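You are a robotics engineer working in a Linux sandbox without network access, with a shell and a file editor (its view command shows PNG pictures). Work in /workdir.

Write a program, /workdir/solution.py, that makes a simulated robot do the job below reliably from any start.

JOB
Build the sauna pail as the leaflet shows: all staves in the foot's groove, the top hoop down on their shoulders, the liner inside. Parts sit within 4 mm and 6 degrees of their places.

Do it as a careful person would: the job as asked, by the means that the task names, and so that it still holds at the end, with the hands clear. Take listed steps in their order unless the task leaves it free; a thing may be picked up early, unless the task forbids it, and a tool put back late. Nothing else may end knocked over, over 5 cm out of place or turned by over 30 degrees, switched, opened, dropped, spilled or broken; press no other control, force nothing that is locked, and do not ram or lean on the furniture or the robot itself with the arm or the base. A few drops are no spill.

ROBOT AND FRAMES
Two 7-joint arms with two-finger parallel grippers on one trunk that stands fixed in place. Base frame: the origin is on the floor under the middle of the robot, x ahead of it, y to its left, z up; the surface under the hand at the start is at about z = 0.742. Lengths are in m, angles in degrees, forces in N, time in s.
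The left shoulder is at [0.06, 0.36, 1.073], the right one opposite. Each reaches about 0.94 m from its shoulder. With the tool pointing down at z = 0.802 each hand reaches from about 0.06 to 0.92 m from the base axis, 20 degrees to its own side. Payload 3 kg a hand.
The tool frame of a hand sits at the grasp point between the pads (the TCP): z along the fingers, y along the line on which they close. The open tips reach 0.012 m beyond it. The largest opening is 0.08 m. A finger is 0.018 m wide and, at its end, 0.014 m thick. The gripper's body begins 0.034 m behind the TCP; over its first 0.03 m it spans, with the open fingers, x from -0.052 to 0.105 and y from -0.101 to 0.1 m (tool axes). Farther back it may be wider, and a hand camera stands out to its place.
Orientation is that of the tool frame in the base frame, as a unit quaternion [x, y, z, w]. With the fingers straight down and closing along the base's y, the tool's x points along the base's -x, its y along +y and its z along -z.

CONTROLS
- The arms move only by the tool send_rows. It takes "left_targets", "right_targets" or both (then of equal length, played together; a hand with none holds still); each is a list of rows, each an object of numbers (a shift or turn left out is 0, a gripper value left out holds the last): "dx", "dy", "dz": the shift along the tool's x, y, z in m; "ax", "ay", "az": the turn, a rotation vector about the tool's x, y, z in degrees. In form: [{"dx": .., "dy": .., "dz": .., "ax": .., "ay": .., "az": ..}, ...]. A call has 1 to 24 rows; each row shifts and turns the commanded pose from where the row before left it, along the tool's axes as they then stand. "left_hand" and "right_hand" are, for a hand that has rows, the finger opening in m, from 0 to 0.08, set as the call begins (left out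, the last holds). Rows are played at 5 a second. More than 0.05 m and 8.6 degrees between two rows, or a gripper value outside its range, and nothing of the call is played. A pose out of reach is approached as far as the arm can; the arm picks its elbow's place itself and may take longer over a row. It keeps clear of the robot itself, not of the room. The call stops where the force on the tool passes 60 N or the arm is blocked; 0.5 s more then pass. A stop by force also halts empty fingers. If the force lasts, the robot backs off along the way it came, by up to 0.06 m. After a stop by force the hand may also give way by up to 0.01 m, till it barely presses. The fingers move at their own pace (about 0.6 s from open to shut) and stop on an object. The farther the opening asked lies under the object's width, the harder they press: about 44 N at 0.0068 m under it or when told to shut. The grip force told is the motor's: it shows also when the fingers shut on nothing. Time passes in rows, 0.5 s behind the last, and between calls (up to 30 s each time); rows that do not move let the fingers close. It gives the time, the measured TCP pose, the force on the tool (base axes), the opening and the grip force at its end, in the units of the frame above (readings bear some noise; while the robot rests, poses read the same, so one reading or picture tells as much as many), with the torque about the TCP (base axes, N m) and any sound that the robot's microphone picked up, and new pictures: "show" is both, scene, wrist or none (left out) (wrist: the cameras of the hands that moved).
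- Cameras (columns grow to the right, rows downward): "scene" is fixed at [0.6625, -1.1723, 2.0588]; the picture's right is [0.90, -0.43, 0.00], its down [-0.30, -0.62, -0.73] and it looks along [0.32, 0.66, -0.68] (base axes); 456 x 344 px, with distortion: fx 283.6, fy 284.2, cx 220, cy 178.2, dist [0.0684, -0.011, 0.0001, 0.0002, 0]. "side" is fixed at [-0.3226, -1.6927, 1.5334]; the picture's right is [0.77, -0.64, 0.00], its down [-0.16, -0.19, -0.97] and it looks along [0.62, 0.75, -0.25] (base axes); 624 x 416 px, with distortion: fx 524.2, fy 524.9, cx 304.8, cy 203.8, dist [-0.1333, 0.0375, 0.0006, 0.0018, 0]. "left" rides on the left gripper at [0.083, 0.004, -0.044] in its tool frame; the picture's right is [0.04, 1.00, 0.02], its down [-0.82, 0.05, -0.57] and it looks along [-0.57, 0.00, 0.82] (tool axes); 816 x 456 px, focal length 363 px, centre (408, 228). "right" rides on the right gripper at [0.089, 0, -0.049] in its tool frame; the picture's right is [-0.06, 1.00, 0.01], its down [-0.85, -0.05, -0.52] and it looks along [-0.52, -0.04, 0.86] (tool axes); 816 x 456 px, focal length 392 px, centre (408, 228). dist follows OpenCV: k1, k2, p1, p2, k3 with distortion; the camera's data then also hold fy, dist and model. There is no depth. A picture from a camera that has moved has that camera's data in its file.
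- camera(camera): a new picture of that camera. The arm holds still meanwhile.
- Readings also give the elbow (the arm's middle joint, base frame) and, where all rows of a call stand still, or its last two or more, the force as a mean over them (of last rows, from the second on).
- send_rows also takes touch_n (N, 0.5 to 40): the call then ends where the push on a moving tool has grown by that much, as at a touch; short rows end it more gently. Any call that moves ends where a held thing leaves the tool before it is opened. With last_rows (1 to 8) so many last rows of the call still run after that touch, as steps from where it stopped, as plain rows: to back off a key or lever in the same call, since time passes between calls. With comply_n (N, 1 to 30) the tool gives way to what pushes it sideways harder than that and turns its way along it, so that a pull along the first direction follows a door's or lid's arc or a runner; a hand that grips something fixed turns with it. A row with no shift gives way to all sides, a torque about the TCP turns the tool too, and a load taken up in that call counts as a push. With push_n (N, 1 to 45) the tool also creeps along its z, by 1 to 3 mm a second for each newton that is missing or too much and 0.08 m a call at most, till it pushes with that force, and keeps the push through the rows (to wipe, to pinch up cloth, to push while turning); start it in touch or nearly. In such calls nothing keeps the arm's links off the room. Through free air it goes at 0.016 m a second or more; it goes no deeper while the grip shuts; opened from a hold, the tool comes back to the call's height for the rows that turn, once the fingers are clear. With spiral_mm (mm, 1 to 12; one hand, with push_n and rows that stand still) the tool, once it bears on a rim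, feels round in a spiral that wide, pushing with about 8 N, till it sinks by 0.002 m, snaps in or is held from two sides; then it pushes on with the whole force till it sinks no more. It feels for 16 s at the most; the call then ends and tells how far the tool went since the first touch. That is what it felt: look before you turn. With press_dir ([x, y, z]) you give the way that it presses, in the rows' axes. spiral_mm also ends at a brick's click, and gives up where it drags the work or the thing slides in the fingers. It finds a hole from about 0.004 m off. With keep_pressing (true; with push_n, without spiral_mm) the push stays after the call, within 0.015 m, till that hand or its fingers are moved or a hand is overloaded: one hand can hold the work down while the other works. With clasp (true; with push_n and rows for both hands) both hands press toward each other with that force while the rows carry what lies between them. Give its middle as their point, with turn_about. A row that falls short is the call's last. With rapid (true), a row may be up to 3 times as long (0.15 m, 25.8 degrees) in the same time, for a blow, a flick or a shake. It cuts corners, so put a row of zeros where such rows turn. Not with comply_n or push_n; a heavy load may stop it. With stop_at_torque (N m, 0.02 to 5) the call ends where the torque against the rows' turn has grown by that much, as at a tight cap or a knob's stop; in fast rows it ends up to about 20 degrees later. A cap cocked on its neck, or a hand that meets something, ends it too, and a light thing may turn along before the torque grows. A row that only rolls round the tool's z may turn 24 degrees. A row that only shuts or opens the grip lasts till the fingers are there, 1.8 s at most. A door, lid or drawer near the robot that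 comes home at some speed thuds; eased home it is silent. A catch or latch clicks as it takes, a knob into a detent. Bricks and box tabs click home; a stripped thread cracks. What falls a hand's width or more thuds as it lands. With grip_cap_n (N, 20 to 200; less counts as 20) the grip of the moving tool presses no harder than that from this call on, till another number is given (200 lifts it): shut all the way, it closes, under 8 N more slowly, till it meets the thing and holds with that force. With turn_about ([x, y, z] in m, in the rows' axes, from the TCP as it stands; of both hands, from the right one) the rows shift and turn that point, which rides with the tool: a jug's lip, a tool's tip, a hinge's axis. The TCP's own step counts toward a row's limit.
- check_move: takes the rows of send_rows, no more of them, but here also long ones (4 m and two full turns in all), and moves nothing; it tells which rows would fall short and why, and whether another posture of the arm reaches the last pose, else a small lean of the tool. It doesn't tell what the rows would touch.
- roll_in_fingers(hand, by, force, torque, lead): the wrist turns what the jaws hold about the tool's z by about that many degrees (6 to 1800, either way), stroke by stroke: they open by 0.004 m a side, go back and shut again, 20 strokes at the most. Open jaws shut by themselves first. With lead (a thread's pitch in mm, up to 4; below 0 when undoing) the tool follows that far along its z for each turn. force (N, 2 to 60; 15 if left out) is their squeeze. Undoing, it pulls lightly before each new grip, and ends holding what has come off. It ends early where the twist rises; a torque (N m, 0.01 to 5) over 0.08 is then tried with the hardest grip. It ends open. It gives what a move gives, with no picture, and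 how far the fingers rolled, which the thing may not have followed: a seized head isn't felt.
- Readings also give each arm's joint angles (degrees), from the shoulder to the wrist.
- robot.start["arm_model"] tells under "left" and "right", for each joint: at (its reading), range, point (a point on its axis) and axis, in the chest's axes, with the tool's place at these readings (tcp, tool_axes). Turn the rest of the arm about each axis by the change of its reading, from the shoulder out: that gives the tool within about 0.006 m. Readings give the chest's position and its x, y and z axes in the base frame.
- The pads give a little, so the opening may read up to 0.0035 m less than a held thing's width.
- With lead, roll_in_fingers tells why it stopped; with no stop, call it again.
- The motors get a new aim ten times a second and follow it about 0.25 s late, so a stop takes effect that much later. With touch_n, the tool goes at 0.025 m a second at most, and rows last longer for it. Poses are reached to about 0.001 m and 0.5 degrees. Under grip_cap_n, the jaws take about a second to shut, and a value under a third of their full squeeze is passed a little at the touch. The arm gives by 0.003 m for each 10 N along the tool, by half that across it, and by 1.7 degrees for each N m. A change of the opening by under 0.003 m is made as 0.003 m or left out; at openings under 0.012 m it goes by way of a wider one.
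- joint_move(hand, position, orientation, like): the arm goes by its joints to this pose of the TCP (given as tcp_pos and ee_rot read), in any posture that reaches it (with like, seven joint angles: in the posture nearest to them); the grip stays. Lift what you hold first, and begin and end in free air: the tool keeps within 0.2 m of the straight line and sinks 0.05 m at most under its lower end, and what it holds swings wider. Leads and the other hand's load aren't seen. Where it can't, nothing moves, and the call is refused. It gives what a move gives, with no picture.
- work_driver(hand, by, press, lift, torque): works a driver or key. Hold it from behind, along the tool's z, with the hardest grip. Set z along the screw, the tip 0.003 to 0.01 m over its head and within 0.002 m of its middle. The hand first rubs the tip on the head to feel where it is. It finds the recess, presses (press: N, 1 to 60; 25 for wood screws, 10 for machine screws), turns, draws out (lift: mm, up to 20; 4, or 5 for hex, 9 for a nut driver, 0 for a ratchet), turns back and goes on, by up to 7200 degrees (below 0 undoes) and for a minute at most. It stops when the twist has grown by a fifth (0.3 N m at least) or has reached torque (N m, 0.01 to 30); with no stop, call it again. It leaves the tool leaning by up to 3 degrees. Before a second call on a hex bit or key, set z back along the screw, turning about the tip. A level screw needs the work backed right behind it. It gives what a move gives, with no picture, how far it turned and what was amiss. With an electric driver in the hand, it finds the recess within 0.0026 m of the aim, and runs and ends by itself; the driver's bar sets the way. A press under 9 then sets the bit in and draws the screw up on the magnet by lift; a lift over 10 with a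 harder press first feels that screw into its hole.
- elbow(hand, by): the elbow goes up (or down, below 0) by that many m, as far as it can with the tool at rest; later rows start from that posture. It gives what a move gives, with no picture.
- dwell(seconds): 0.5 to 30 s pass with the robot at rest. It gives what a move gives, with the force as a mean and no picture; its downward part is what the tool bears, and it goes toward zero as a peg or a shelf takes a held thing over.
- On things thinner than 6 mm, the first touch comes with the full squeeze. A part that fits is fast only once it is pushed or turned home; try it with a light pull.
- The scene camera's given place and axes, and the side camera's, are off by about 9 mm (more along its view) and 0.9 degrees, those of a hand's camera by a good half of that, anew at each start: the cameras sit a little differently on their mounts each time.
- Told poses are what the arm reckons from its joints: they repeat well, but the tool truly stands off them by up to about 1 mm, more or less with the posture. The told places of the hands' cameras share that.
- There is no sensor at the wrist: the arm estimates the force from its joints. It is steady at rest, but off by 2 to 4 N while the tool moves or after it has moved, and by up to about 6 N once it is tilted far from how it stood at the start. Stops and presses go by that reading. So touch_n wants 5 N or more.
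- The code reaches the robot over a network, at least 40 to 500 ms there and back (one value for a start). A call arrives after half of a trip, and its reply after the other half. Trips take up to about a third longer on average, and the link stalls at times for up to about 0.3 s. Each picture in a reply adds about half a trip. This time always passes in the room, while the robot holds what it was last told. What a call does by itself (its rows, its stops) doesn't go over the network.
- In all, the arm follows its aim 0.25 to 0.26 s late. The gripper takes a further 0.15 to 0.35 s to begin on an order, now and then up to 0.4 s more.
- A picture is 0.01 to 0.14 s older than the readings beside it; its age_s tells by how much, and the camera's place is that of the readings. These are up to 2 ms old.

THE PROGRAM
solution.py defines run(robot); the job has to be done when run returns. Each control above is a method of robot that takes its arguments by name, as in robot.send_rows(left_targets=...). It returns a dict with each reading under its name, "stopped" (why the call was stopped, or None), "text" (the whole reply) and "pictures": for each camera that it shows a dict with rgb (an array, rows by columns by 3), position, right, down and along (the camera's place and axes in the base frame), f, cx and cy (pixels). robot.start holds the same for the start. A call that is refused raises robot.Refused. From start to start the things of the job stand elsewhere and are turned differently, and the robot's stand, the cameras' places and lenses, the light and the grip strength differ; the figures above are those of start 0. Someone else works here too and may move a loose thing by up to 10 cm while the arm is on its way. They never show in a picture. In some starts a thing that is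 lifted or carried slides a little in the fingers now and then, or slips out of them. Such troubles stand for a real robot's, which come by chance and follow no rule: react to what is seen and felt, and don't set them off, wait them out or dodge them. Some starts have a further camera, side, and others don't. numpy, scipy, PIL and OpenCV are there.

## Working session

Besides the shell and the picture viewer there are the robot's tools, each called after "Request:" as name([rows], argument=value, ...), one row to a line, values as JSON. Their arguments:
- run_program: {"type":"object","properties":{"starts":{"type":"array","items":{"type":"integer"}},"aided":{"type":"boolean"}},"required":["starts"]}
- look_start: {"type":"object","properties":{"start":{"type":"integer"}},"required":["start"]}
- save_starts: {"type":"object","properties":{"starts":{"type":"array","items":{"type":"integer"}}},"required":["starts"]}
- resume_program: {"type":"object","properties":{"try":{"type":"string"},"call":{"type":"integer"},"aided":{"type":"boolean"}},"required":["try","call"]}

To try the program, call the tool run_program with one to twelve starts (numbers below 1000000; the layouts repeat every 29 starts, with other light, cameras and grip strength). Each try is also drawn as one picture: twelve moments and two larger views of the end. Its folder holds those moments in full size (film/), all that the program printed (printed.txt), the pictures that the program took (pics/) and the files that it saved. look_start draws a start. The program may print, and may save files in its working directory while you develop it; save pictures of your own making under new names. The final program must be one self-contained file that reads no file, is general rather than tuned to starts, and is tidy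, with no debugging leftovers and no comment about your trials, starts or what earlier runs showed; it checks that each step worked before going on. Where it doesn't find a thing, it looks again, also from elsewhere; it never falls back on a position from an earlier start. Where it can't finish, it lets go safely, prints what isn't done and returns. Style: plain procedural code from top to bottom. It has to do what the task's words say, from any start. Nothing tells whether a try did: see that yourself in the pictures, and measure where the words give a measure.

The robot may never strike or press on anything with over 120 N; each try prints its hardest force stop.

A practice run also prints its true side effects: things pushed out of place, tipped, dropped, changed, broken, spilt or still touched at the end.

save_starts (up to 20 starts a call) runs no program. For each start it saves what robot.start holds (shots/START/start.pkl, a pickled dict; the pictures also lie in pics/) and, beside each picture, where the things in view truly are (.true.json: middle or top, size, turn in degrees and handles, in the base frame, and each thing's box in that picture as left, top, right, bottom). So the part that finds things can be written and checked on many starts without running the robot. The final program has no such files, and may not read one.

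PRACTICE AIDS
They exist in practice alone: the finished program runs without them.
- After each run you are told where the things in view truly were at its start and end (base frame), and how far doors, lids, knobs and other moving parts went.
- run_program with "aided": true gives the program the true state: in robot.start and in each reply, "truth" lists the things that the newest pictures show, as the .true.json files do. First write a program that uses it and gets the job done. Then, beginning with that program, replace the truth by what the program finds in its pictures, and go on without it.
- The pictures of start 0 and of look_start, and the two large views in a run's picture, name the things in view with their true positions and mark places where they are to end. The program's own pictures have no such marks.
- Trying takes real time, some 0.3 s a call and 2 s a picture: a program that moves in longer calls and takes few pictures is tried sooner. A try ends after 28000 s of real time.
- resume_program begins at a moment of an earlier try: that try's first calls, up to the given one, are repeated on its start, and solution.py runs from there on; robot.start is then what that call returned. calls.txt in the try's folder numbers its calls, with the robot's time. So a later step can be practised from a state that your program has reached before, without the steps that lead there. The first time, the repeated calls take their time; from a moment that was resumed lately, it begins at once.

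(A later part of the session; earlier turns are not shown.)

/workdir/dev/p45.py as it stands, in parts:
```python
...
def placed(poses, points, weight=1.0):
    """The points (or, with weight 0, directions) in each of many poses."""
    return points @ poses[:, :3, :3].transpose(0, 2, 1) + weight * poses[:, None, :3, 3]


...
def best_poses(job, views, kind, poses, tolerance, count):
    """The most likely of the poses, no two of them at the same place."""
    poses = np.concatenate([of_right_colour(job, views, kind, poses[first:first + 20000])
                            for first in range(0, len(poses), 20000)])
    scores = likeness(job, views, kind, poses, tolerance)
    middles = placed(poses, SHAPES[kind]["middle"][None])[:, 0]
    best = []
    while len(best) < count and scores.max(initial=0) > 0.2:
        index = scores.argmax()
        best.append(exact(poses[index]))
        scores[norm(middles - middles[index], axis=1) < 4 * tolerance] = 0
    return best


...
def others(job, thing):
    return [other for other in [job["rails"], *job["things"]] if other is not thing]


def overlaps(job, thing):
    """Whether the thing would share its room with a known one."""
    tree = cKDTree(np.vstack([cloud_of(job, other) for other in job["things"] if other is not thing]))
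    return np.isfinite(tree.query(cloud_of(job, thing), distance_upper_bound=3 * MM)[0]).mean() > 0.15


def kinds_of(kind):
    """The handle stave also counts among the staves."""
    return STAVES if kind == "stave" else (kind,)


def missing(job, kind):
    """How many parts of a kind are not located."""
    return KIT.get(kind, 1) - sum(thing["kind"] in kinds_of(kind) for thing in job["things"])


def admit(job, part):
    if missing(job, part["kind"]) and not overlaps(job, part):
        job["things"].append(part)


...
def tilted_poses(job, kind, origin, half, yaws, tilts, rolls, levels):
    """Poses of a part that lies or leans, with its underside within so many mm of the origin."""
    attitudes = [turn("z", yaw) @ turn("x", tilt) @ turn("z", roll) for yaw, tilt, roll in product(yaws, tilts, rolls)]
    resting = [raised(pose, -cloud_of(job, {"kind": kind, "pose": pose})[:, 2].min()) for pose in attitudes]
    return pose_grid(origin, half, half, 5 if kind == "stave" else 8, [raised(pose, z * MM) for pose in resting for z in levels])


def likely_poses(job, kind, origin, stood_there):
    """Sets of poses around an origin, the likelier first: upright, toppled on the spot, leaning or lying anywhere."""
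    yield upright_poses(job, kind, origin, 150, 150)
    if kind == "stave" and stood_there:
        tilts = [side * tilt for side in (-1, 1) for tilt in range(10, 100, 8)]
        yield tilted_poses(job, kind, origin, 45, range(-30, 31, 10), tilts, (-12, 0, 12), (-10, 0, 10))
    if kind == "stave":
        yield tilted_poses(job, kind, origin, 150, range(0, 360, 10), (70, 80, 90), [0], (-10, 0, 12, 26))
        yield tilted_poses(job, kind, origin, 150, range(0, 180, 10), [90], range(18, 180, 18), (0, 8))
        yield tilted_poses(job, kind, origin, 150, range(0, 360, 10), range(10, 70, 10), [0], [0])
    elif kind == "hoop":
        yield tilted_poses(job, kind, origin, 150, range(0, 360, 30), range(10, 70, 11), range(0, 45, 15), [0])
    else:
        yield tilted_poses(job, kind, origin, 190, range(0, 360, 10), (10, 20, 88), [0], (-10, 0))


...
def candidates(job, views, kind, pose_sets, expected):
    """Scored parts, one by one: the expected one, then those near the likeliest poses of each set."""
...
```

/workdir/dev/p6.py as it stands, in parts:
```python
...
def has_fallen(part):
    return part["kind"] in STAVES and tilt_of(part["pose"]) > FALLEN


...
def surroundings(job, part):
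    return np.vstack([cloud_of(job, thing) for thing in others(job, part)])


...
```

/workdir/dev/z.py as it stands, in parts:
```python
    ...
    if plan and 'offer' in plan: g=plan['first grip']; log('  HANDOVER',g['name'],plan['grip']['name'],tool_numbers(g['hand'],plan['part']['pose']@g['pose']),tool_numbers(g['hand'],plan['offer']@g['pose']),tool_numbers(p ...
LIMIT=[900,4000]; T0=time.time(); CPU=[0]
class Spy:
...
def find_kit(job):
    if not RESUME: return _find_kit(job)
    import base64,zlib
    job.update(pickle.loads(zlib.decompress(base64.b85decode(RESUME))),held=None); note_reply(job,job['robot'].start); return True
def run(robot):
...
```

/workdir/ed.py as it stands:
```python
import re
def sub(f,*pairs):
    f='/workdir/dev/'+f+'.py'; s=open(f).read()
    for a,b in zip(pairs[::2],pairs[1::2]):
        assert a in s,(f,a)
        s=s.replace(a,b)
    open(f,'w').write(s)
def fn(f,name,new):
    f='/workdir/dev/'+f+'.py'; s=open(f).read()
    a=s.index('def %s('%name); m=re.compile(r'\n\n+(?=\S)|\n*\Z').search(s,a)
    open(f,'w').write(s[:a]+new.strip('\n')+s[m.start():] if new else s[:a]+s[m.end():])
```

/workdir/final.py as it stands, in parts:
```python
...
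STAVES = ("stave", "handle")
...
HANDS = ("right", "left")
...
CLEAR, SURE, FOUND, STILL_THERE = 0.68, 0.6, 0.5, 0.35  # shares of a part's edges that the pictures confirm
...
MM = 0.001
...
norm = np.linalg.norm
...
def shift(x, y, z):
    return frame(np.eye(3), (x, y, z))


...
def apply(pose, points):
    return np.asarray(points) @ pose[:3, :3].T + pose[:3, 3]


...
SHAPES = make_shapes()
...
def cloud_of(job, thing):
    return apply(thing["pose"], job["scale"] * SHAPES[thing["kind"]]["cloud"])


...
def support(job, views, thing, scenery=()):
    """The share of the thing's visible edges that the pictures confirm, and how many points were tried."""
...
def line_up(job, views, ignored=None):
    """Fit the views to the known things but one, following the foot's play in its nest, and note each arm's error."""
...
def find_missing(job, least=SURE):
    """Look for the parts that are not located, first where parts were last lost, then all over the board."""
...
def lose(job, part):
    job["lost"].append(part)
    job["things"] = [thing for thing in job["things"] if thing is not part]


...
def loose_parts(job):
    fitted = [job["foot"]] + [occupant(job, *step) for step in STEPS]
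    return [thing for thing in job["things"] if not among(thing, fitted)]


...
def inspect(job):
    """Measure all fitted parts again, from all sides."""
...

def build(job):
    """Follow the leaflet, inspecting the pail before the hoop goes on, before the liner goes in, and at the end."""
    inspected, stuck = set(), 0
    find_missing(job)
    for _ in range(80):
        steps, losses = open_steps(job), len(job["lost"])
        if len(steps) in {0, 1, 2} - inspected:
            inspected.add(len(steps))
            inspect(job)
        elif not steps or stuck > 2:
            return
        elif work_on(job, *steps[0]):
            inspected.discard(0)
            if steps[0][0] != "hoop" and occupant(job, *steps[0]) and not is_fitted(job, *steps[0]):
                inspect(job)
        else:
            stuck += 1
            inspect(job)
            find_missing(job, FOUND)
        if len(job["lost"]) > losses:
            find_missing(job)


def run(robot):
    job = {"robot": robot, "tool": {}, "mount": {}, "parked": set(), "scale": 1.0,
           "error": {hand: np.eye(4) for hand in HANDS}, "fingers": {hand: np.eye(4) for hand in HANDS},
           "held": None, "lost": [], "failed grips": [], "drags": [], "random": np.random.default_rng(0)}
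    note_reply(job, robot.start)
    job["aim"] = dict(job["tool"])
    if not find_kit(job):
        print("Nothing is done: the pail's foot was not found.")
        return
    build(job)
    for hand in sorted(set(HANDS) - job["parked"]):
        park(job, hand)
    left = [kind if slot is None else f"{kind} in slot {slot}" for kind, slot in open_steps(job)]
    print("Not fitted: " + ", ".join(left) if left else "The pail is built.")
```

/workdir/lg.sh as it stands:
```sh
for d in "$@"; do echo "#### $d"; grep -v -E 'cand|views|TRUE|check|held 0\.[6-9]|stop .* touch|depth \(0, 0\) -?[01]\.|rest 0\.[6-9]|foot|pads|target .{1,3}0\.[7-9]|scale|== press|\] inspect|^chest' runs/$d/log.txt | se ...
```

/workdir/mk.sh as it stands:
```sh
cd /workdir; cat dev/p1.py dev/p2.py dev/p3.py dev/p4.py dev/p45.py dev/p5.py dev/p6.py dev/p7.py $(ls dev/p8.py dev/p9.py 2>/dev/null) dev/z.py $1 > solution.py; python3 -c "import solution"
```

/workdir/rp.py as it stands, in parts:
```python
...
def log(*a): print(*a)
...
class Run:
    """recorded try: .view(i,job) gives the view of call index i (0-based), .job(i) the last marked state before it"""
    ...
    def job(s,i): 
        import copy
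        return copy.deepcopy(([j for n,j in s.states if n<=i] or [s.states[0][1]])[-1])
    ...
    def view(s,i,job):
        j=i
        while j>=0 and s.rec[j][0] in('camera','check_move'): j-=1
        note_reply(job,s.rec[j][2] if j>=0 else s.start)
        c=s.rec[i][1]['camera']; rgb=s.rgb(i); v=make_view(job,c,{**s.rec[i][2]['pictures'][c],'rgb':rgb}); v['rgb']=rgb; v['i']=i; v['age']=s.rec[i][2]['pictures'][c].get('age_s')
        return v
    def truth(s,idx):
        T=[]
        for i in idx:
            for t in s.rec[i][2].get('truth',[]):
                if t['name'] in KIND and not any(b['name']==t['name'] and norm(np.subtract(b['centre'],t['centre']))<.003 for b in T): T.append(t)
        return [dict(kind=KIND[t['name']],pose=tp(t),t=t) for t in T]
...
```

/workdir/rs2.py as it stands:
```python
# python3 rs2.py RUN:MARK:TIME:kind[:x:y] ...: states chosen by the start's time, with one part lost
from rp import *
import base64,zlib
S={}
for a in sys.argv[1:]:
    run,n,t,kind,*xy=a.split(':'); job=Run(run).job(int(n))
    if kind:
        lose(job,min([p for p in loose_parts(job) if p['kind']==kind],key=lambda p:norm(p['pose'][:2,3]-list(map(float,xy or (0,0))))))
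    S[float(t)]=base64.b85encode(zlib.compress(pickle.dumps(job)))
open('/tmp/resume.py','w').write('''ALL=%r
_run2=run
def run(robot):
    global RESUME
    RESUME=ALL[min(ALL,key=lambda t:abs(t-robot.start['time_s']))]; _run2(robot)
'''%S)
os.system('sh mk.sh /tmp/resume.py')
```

```bash
cd /workdir && sh lg.sh 027_start42 | cut -c1-150 | head -20; grep -m3 "held" runs/027_start42/log.txt; sh lg.sh 028_start36 | cut -c1-170; grep -E 'cand.*\[[^]]*0\.[6-9][0-9]?[^]]*\]$' runs/028_start36/log.txt | sed -E 's/  +/ /g' | head
```

```text
#### 027_start42

[1] SHORT right [448.11 69.82 39.08 1.92 -32.23 8.57] [-63.6, 45.2, -30.5, 104.2, 49.0, 95.7, -163.6] [0.33 96.38 56.91]
[3] SHORT left [-120.53 -26.16 204.24 2.04 -12.18 48.59] [10.6, 79.6, 9.8, 27.9, -2.5, 75.4, -102.7] [0.02 151.11 82.32]
[15] rest 0.21 [0.2 190. ] [0.24 195.5 ] [0.19 197.5 ] [0.21 200.5 ]
[15] SEARCHED [-336.15 78.85] {'stave': 0, 'hoop': 0, 'liner': 0} []
[15] ===== inspect
[28] ===== hoop None left w 2 cost 10.6 [-369. 148. 21.]
[49] depth (0, 0) 15.3 -> [2.9 14.2 16.4 1.7]
[62] press right 15 [-2.14 1.01 9.66] [52.84 52.54 121.21] [42.12 10.04 -11.09] end [-0.15 0.85 -0.16] [-4.2, 1.3, 8.9] -> [2.6 5.2 6.9 1.5]
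[73] press right 18 [0.85 1.62 7.09] [0.16 -81.04 114.42] [87.21 -8.01 0.42] end [-0.83 1.4 -0.99] [-5.2, 1.1, 12.0] -> [1. 1.5 3.3 1.6]
[84] press right 21 [-0.22 -0.22 3.39] [-57.32 56.97 115.21] [132.2 -11.13 -10.04] end [0.64 0.55 -2.05] [-1.7, 0.9, 11.5] -> [1.3 0.1 0.5 0.9]
[89] ===== inspect
[102] ===== liner None right w 4 cost 0.7 [303. -6. 5.]
[126] centre [0.55 1.33]
[126] centre [-0.36 0.22]
[126] centre [-0.36 0.22]
[126] centre [-0.36 0.22] -> [0.3 -0.3 0.1 0.4]
[132] ===== inspect
[145] ===== end
[42] held 0.72 [-0.26 -0.23  0.78  1.51  1.24 -0.48] [  0.67 117.5 ] [ 0.75 97.  ]
[42]    TRUE held, seen err [-0.62 -0.4   0.94] yaw 0.1 tilt 2.1 2
[47] held 0.75 [ 0.    0.04 -0.16 -0.03  0.04 -0.3 ] [  0.73 133.5 ] [ 0.73 90.  ]
#### 028_start36

[1] SHORT left [433.43 146.51 -114.62 8.71 -16.8 21.95] [-45.9, 53.2, -45.6, 67.7, 49.2, 112.6, -169.0] [0.37 101.69 53.77]
[3] SHORT right [-7.88 32.97 57.17 -2.57 -1.92 -77.52] [27.1, 67.9, 2.1, 26.9, -1.9, 82.1, 2.3] [0.01 39.19 80.43]
[15] rest 0.4 [0.35 75.5 ] [0.51 82.5 ] [0.42 78.5 ] [0.27 90.5 ]
[15] SEARCHED [133.89 12.09] {'stave': 1, 'hoop': 0, 'liner': 0} []
[15] SLOW 111
[28] SEARCHED [-120. -20.] {'stave': 0, 'hoop': 0, 'liner': 0} [array([-206., 143., 24., -108., 36., -102.])]
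[28] ===== stave 6 right w 55 cost 7.8 stop [140. 45. 172.]
[28] SLOW 115
[32] LOST stave [-205.86 143.22 24.33 -107.74 35.56 -102.33]
[32] FAILED True -> [257.1 0.3 0.3 82.3]
[32] ===== search
[33] elbow [21.4, -33.5, -47.0, 151.8, 0.7, 46.4, -77.2]
[34] elbow [-3.1, -24.9, -22.4, 151.0, 20.5, 49.1, -92.2]
[46] rest 0.46 [0.51 114. ] [0.45 102.5 ] [0.42 86. ] [0.39 117.5 ]
[46] SEARCHED [-205.86 143.22] {'stave': 1, 'hoop': 0, 'liner': 0} []
[46] SLOW 188
[58] SEARCHED [-120. -20.] {'stave': 0, 'hoop': 0, 'liner': 0} [array([-210., 145., 22., -112., 33., -96.])]
[58] ===== stave 6 right w 55 cost 7.8 stop [140. 45. 172.]
[58] SLOW 114 -> [0.9 0.3 0.4 0.4]
[86] ===== stave 6 left w 9 cost 0.0 [-57. -119. -90.]
[87] elbow [20.9, -33.1, -46.4, 151.7, 1.4, 46.3, -78.0]
[88] elbow [-7.6, -24.1, -17.9, 150.8, 23.0, 49.6, -94.4] -> [0.4 -0.1 0. 0.4]
[115] ===== stave
[127] ===== stave
[139] ===== stave
[151] ===== end
[151] OPEN [('stave', 5), ('hoop', None), ('liner', None)]
[28] cand stave [-225. 120. 30.24 -106.04 24.48 -100.18] [0.59 0.62 0.59 0.61]
[28] cand stave [-124.44 139.03 29.18 30.88 -80.12 -27.65] [0.6 0.61]
[28] cand stave [-230. 130. 22.24 -106.04 24.48 -100.18] [0.64 0.64 0.6 0.6 ]
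[28] cand stave [-125.55 145.06 21.84 30.24 -84.32 -29.11] [0.64 0.6 ]
[28] cand stave [-194.92 133.85 35.8 -109.32 34.53 -99.84] [0.6 0.61]
[28] cand stave [-235. 125. 30.24 -106.04 24.48 -100.18] [0.6 0.5 0.62 0.55]
[28] cand stave [-126.75 141.84 25.59 -99.85 -38.37 111.65] [0.6 0.61]
[28] cand stave [-150. 120. 30.24 -106.65 34.65 -106.65] [0.56 0.62 0.56 0.58]
[28] cand stave [-43.96 126.15 33.37 30.95 -86.25 -29.31] [0.6 0.59]
[28] cand stave [-170. 130. 30.24 -106.65 34.65 -106.65] [0.61 0.56 0.52 0.5 ]
```

```bash
cd /workdir && sed -i "s/note_reply(job,job\['robot'\].start); return True/note_reply(job,job['robot'].start); job['aim']=dict(job['tool']); job['parked']=set(); return True/" dev/z.py && grep -n -B2 -A12 "^def search_around" dev/p5.py | grep -n "mark\|log"; for d in 016_start9 020_start33 020_start37 020_start45 021_start40 021_start45 022_start29 022_start46 023_start29 028_start36; do echo $d $(grep -E 'SEARCHED' runs/$d/log.txt | sed -E "s/  +/ /g; s/SEARCHED \[[^]]*\] \{'stave': (.).*\} (.).(.?).*/m\1\3/" | head -14 | tr '\n' ' '); done
```

```text
016_start9 [231] m0r
020_start33 [68] m0r [81] m0r
020_start37 [123] m0
020_start45 [288] m0r [307] m1 [316] m0r [333] m0r [351] m0r [370] m0r [380] m0r [398] m0r [440] m0 [502] m0
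021_start40 [204] m0r [332] m0r [349] m0r [366] m0r [383] m0r [400] m0r [417] m0r [434] m0r
021_start45 [288] m0r [306] m0r [323] m0r [340] m0r [357] m0r [374] m0r [391] m0r [408] m0r [425] m0r [442] m0r [459] m0r [476] m0r [493] m0r
022_start29 [100] m0r [118] m0r [200] m0r [212] m0r [224] m0r [236] m0r [248] m0r [260] m0r [272] m0r [284] m0r [296] m0r [308] m0r [320] m0r [332] m0r
022_start46 [92] m0r [139] m0r [186] m1r [195] m0r
023_start29 [217] m0r [319] m0r [340] m0r [368] m0r [388] m0r
028_start36 [15] m1 [28] m0r [46] m1 [58] m0r
```

```bash
cd /workdir && cat > t52.py <<'EOF'
# candidates of recorded searches: overall score, support of the ends, distance from truth
from rp import *
import ut,re
ut.log=lambda *a:None
e=SHAPES['stave']['edges']
SHAPES['lo']={**SHAPES['stave'],'edges':e[(abs(e[:,1,2])<.3)&(e[:,0,2]<.01)]}
SHAPES['hi']={**SHAPES['stave'],'edges':e[(abs(e[:,1,2])<.3)&(e[:,0,2]>.095)]}
def case(run,n):
    R=Run(run); m=max(a for a,_ in R.states if a<n-3); job=R.job(m); job['held']=None
    job.setdefault('drags',[]); job['aim']={h:np.eye(4) for h in HANDS}
    idx=[i for i in R.cams if m<=i<n]; views=line_up(job,[R.view(i,job) for i in idx])
    x,y=map(float,re.search(r'\[%d\] SEARCHED \[([^]]*)\]'%n,open(R.d+'/log.txt').read())[1].split())
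    T=[t['t']['centre'] for t in R.truth(idx) if t['kind'] in STAVES]
    return R,job,views,job['board']@shift(x*MM,y*MM,0),T
if __name__=='__main__':
  for a in sys.argv[1:]:
    run,n=a.split(':'); R,job,views,origin,T=case(run,int(n)); out=[]
    for k,poses in enumerate(likely_poses(job,'stave',origin,False)):
        if k==0: continue
        for r,p in enumerate(candidates(job,views,'stave',[poses],None)):
            c=apply(p['pose'],[0,0,.053*job['scale']]); d=min([norm(c-t) for t in T]+[1])
            if p['score']>.52 and not overlaps(job,p): out.append((p['score'],*[support(job,views,{**p,'kind':q},others(job,p))[0] for q in('lo','hi')],d*1e3,k,r))
    out.sort(reverse=True); f=lambda o:'%.2f(%.2f %.2f)d%d s%d#%d'%o
    print(a,'TRUE',*[f(o) for o in out if o[3]<5][:2],'| FALSE',*[f(o) for o in out if o[3]>30][:4],flush=True)
EOF
(timeout 570 python3 t52.py 028_start36:15 028_start36:28 028_start36:46 023_start29:217 020_start33:68 > /tmp/a.txt 2>&1 &  timeout 570 python3 t52.py 023_start29:340 023_start29:388 021_start40:204 021_start45:288 016_start9:231 > /tmp/b.txt 2>&1; wait); cat /tmp/a.txt /tmp/b.txt
```

```text
Traceback (most recent call last):
  File "/workdir/t52.py", line 17, in <module>
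    run,n=a.split(':'); R,job,views,origin,T=case(run,int(n)); out=[]
                                             ~~~~^^^^^^^^^^^^
  File "/workdir/t52.py", line 9, in case
    R=Run(run); m=max(a for a,_ in R.states if a<n-3); job=R.job(m); job['held']=None
                  ~~~^^^^^^^^^^^^^^^^^^^^^^^^^^^^^^^^
ValueError: max() iterable argument is empty
023_start29:340 TRUE 0.82(0.54 0.76)d0 s1#7 0.82(0.53 0.76)d0 s1#0 | FALSE 0.57(0.19 0.14)d137 s1#6 0.53(0.44 0.41)d132 s2#3
023_start29:388 TRUE 0.82(0.63 0.72)d0 s1#0 0.82(0.62 0.72)d0 s1#13 | FALSE
021_start40:204 TRUE 0.87(0.64 0.80)d1 s1#0 0.87(0.64 0.80)d1 s1#1 | FALSE 0.61(0.45 0.46)d101 s2#9 0.59(0.27 0.69)d107 s2#7 0.59(0.28 0.52)d117 s2#2 0.58(0.52 0.44)d93 s3#4
021_start45:288 TRUE 0.62(0.43 0.64)d1 s1#0 0.62(0.51 0.48)d2 s1#3 | FALSE 0.62(0.47 0.17)d120 s2#4 0.62(0.35 0.27)d126 s2#7 0.62(0.47 0.20)d125 s2#5 0.61(0.36 0.22)d123 s2#2
016_start9:231 TRUE 0.63(0.04 0.57)d0 s1#7 0.62(0.06 0.47)d1 s1#0 | FALSE 0.57(0.45 0.53)d121 s3#14 0.56(0.35 0.49)d130 s2#3 0.55(0.52 0.31)d126 s2#0 0.55(0.39 0.45)d143 s3#0
```

```bash
cd /workdir && cat > e8.py <<'EOF'
from ed import *
sub('p45','''        yield tilted_poses(job, kind, origin, 150, range(0, 180, 10), [90], range(18, 180, 18), (0, 8))
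        yield tilted_poses(job, kind, origin, 150, range(0, 360, 10), range(10, 70, 10), [0], [0])
''','''        yield near_things(job, tilted_poses(job, kind, origin, 150, range(0, 180, 10), [90], range(18, 180, 18), (0, 8)))
        yield near_things(job, tilted_poses(job, kind, origin, 150, range(0, 360, 10), range(10, 70, 10), [0], [0]))
''','''def likely_poses(''','''def near_things(job, poses):
    """Those poses of a stave in which there is something close by for it to lean on."""
    middles = placed(poses, job["scale"] * SHAPES["stave"]["middle"][None])[:, 0]
    return poses[np.isfinite(cKDTree(surroundings(job, None)[::7]).query(middles, distance_upper_bound=0.04)[0])]


def likely_poses(''','''def kinds_of(''','''def floats(job, part):
    """Whether this would be a stave that leans with nothing to lean on."""
    own = cloud_of(job, part)
    return has_fallen(part) and np.ptp(own[:, 2]) > 0.04 and cKDTree(surroundings(job, part)).query(own)[0].min() > 0.006


def kinds_of(''','''    if missing(job, part["kind"]) and not overlaps(job, part):''','''    if missing(job, part["kind"]) and not overlaps(job, part) and not floats(job, part):''',
'''for first in range(0, len(poses), 20000)])''','''for first in range(0, len(poses) + 1, 20000)])''')
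s=open('t52.py').read()
s=s.replace("m=max(a for a,_ in R.states if a<n-3); job=R.job(m);","m=max([0]+[a for a,_ in R.states if a<n-3]); job=R.job(m); m=max(m,n-13 if run>'023' else 0); job['things']=[t for t in job['things'] if not(run>'028' and has_fallen(t))];").replace("not overlaps(job,p):","not overlaps(job,p) and not floats(job,p):")
open('t52.py','w').write(s)
EOF
python3 e8.py; (timeout 570 python3 t52.py 028_start36:15 028_start36:28 028_start36:46 023_start29:217 020_start33:68 > /tmp/a.txt 2>&1 &  timeout 570 python3 t52.py 021_start40:204 021_start45:288 016_start9:231 020_start45:288 020_start33:81 > /tmp/b.txt 2>&1; wait); cat /tmp/a.txt /tmp/b.txt
```

```text
028_start36:15 TRUE 0.87(0.61 0.87)d0 s2#4 0.87(0.60 0.87)d0 s2#0 | FALSE
028_start36:28 TRUE | FALSE
028_start36:46 TRUE | FALSE 0.53(0.42 0.16)d72 s3#9
023_start29:217 TRUE 0.83(0.58 0.73)d0 s1#1 0.83(0.57 0.73)d0 s1#6 | FALSE 0.61(0.37 0.09)d71 s3#7 0.59(0.48 0.56)d56 s3#9 0.59(0.43 0.36)d76 s3#8 0.55(0.80 0.55)d44 s3#2
020_start33:68 TRUE | FALSE 0.78(0.66 0.76)d32 s2#11 0.77(0.66 0.74)d32 s1#2 0.77(0.65 0.74)d32 s1#7 0.75(0.65 0.73)d33 s1#1
021_start40:204 TRUE 0.87(0.64 0.80)d1 s1#0 0.87(0.64 0.80)d1 s1#1 | FALSE 0.56(0.17 0.15)d138 s1#12 0.56(0.22 0.13)d133 s1#11
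021_start45:288 TRUE 0.62(0.43 0.64)d1 s1#0 0.62(0.51 0.48)d2 s1#3 | FALSE
016_start9:231 TRUE 0.63(0.04 0.57)d0 s1#7 0.62(0.06 0.47)d1 s1#0 | FALSE
020_start45:288 TRUE 0.67(0.57 0.54)d2 s1#3 0.67(0.48 0.67)d1 s1#5 | FALSE 0.53(0.10 0.09)d110 s1#9 0.53(0.18 0.12)d59 s3#2
020_start33:81 TRUE 0.87(0.61 0.81)d1 s3#12 | FALSE
```

```bash
cd /workdir && cat > e9.py <<'EOF'
from ed import *
sub('p45','''    if missing(job, part["kind"]) and not overlaps(job, part) and not floats(job, part):
''','''    middle = cloud_of(job, part).mean(0)
    dismissed = part["score"] < CLEAR and any(norm(middle - place) < 0.05 for place in job["dead ends"])
    if missing(job, part["kind"]) and not (dismissed or overlaps(job, part) or floats(job, part)):
''')
sub('p7','''            stuck += 1
            inspect(job)
            find_missing(job, FOUND)
''','''            stuck += 1
            look_afresh(job)
''','''def build(job):''','''def look_afresh(job):
    """With no way forward, doubt what was taken for fallen staves, and settle for less clear sightings elsewhere."""
    for part in filter(has_fallen, loose_parts(job)):
        job["dead ends"].append(cloud_of(job, part).mean(0))
        lose(job, part)
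    inspect(job)
    find_missing(job, FOUND)


def build(job):''','''"held": None, "lost": [], "failed grips": [], "drags": [],''','''"held": None, "lost": [], "failed grips": [], "drags": [], "dead ends": [],''')
sub('z',"held=None); note_reply","held=None); job.setdefault('dead ends',[]); note_reply")
EOF
python3 e9.py; grep -n "admit(" dev/p*.py; python3 fin.py final.py; python3 rs2.py 026_start36:205:446.7:stave:.784:-.061
```

```text
dev/p45.py:222:def admit(job, part):
dev/p45.py:311:            admit(job, part)
dev/p45.py:317:        admit(job, part)
undefined set()
1866 lines; longest 129 ; over 130: 0
LOST stave [133.89  12.09  -0.01   0.1    0.03   0.03]
```

Request:
resume_program(try="025_start36", call=220, aided=true)

```text
start 36: the program ran to its end; ended at 1222 s after 374 calls; force stops 0; side effects: none; picture: runs/029_start36/film.png
truly, at the start (base frame, m): long handle stave middle [0.584, 0.184, 0.838], turned -78.0 degrees; pail stave middle [0.664, 0.186, 0.806], turned 103.0 degrees; pail stave middle [0.784, -0.061, 0.806], turned -77.0 degrees; pail stave middle [0.725, -0.075, 0.806], turned 103.0 degrees; pail stave middle [0.671, -0.111, 0.806], turned 103.0 degrees; pail stave middle [0.818, -0.059, 0.806], turned 95.0 degrees; pail stave middle [0.783, 0.214, 0.806], turned 103.0 degrees; pail stave middle [0.724, 0.2, 0.806], turned -77.0 degrees; copper top hoop middle [0.629, 0.396, 0.764], turned -156.0 degrees; black pail liner middle [0.807, -0.264, 0.805], turned -95.0 degrees
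truly, at the end (base frame, m): long handle stave middle [0.805, 0.081, 0.841], turned 103.0 degrees; pail stave middle [0.776, 0.121, 0.81], turned 148.0 degrees; pail stave middle [0.688, 0.101, 0.81], turned -122.0 degrees; pail stave middle [0.757, 0.005, 0.81], turned 13.0 degrees; pail stave middle [0.796, 0.033, 0.81], turned 58.0 degrees; pail stave middle [0.681, 0.053, 0.81], turned -77.0 degrees; pail stave middle [0.709, 0.013, 0.81], turned -32.0 degrees; copper top hoop middle [0.743, 0.067, 0.847], turned 14.0 degrees; black pail liner middle [0.743, 0.069, 0.83], turned 0.0 degrees
The pail is built.
```

```bash
cd /workdir; sh lg.sh 029_start36 | grep -v "elbow\|centre\|press" | cut -c1-150; sh mk.sh; cp -r dev dev_bak6
```

```text
#### 029_start36

[13] rest 0.4 [0.38 72.5 ] [0.46 106.5 ] [0.42 94.5 ] [0.3 114.5]
[13] SEARCHED [133.89 12.09] {'stave': 0, 'hoop': 0, 'liner': 0} [array([100., -11., 25., 24., -90., 47.])]
[13] ===== stave 6 right w 55 cost 7.8 stop [140. 45. 172.] -> [0.6 0.4 0.5 0.3]
[40] ===== stave 6 left w 9 cost 0.0 [-58. -119. 90.] -> [0.2 -0.1 -0. 0.1]
[69] ===== stave
[69] DRAG PUSH right [-35.45 -35.26 0. ] 19.7 [0.77 -0.06 0.8 103.22 34.07 8. ]
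[76] LOST stave [77.87 -34.49 25.42 23.56 -90.46 47.12]
[78] ===== search
[90] rest 0.27 [0.28 47.5 ] [0.22 113.5 ] [0.26 106.5 ] [0.28 112.5 ]
[90] SEARCHED [77.87 -34.49] {'stave': 0, 'hoop': 0, 'liner': 0} [array([91., -24., 19., 22., -104., 94.])]
[90] ===== stave
[90] DRAG PUSH right [-13.14 -48.24 -0. ] 10.4 [0.76 -0.03 0.79 -76.78 34.07 8. ]
[90] SLOW 76
[96] LOST stave [81.41 -57.48 18.72 22.3 -103.96 94.32]
[98] ===== search
[110] SEARCHED [81.41 -57.48] {'stave': 0, 'hoop': 0, 'liner': 0} [array([83., -44., 8., 8., -123., 122.])]
[110] ===== stave
[110] DRAG 25 right [-1.05 -59.99 -0. ] 5.6 [0.7 -0.03 0.78 73.22 28.72 -8.66]
[114] SHIFTED stave 0.19 (0.8020832234974811, 95.0) [-1.34 3.84 0.12 0.34 -0.03 8.38]
[116] LOST stave [79.03 -75.2 4.48 -0.92 -126.63 126.87]
[117] SHORT right [-0.4 0.13 9.52 -0.22 0.28 -0.04] [32.2, 40.7, -4.7, 103.1, 61.0, 27.2, -97.8] [0.15 99.05 25.05]
[118] ===== search
[130] SEARCHED [79.03 -75.2 ] {'stave': 0, 'hoop': 0, 'liner': 0} [array([81., -58., 5., -1., -127., 127.])]
[130] ===== stave 5 left w 55 cost 14.4 stop [81. -58. 127.]
[145] held 0.59 [-0.14 0.34 1.99 0.15 0.23 -0.13] [0.57 28. ] [0.56 89. ] -> [0.7 0.6 0.7 0.4]
[159] ===== stave 5 left w 9 cost 0.0 [-58. -120. -90.]
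[163] SHIFTED stave 0.34 (0.9124082226312743, 86.5) [0.96 -0.67 0.05 0.13 -0.15 4.98]
[180] depth (0, 0) 18.2
[188] depth (0, 1.3) -0.2 -> [0.7 -0.1 -0.1 0.1]
[194] ===== inspect
[208] ===== hoop None left w 2 cost 0.0 [-347. -36. 11.]
[219] stop l 932.8 stopped in row 6 (left hand): the held thing left the tool; the commanded pose is now the measured one [0.4, 0.1, 0.0] 0.0 
[219] FAILED False
[223] rest 0.39 [0.63 13. ] [0.26 43. ]
[223] LOST hoop [-356.55 -34.74 194.72 -6.03 5.11 7.97] -> [357.3 111.2 120.9 82. ]
[223] ===== search
[240] rest 0.4 [0.34 53. ] [0.42 93.5 ] [0.37 106. ] [0.37 81.5 ]
[240] SEARCHED [-356.55 -34.74] {'stave': 0, 'hoop': 0, 'liner': 0} []
[240] ===== hoop None left w 2 cost 0.0 [-356. -38. 9.]
[262] depth (0, 0) 15.6 -> [1.9 14.3 15.7 1.1]
[283] UNWIND [29.5 -40.7 -55.4 152.3 -11. 47.2 -68.1] [28.8, -40.0, -54.7, 152.3, -10.1, 47.1, -68.5]
[316] ===== inspect
[330] ===== liner None right w 4 cost 0.9 [338. -12. -2.]
[360] ===== inspect
[373] ===== end
[373] OPEN []
```

```bash
cd /workdir && sed -i 's/LIMIT=\[900,4000\]/LIMIT=[1000,6500]/' dev/z.py && sh mk.sh
```

```text
(no output)
```

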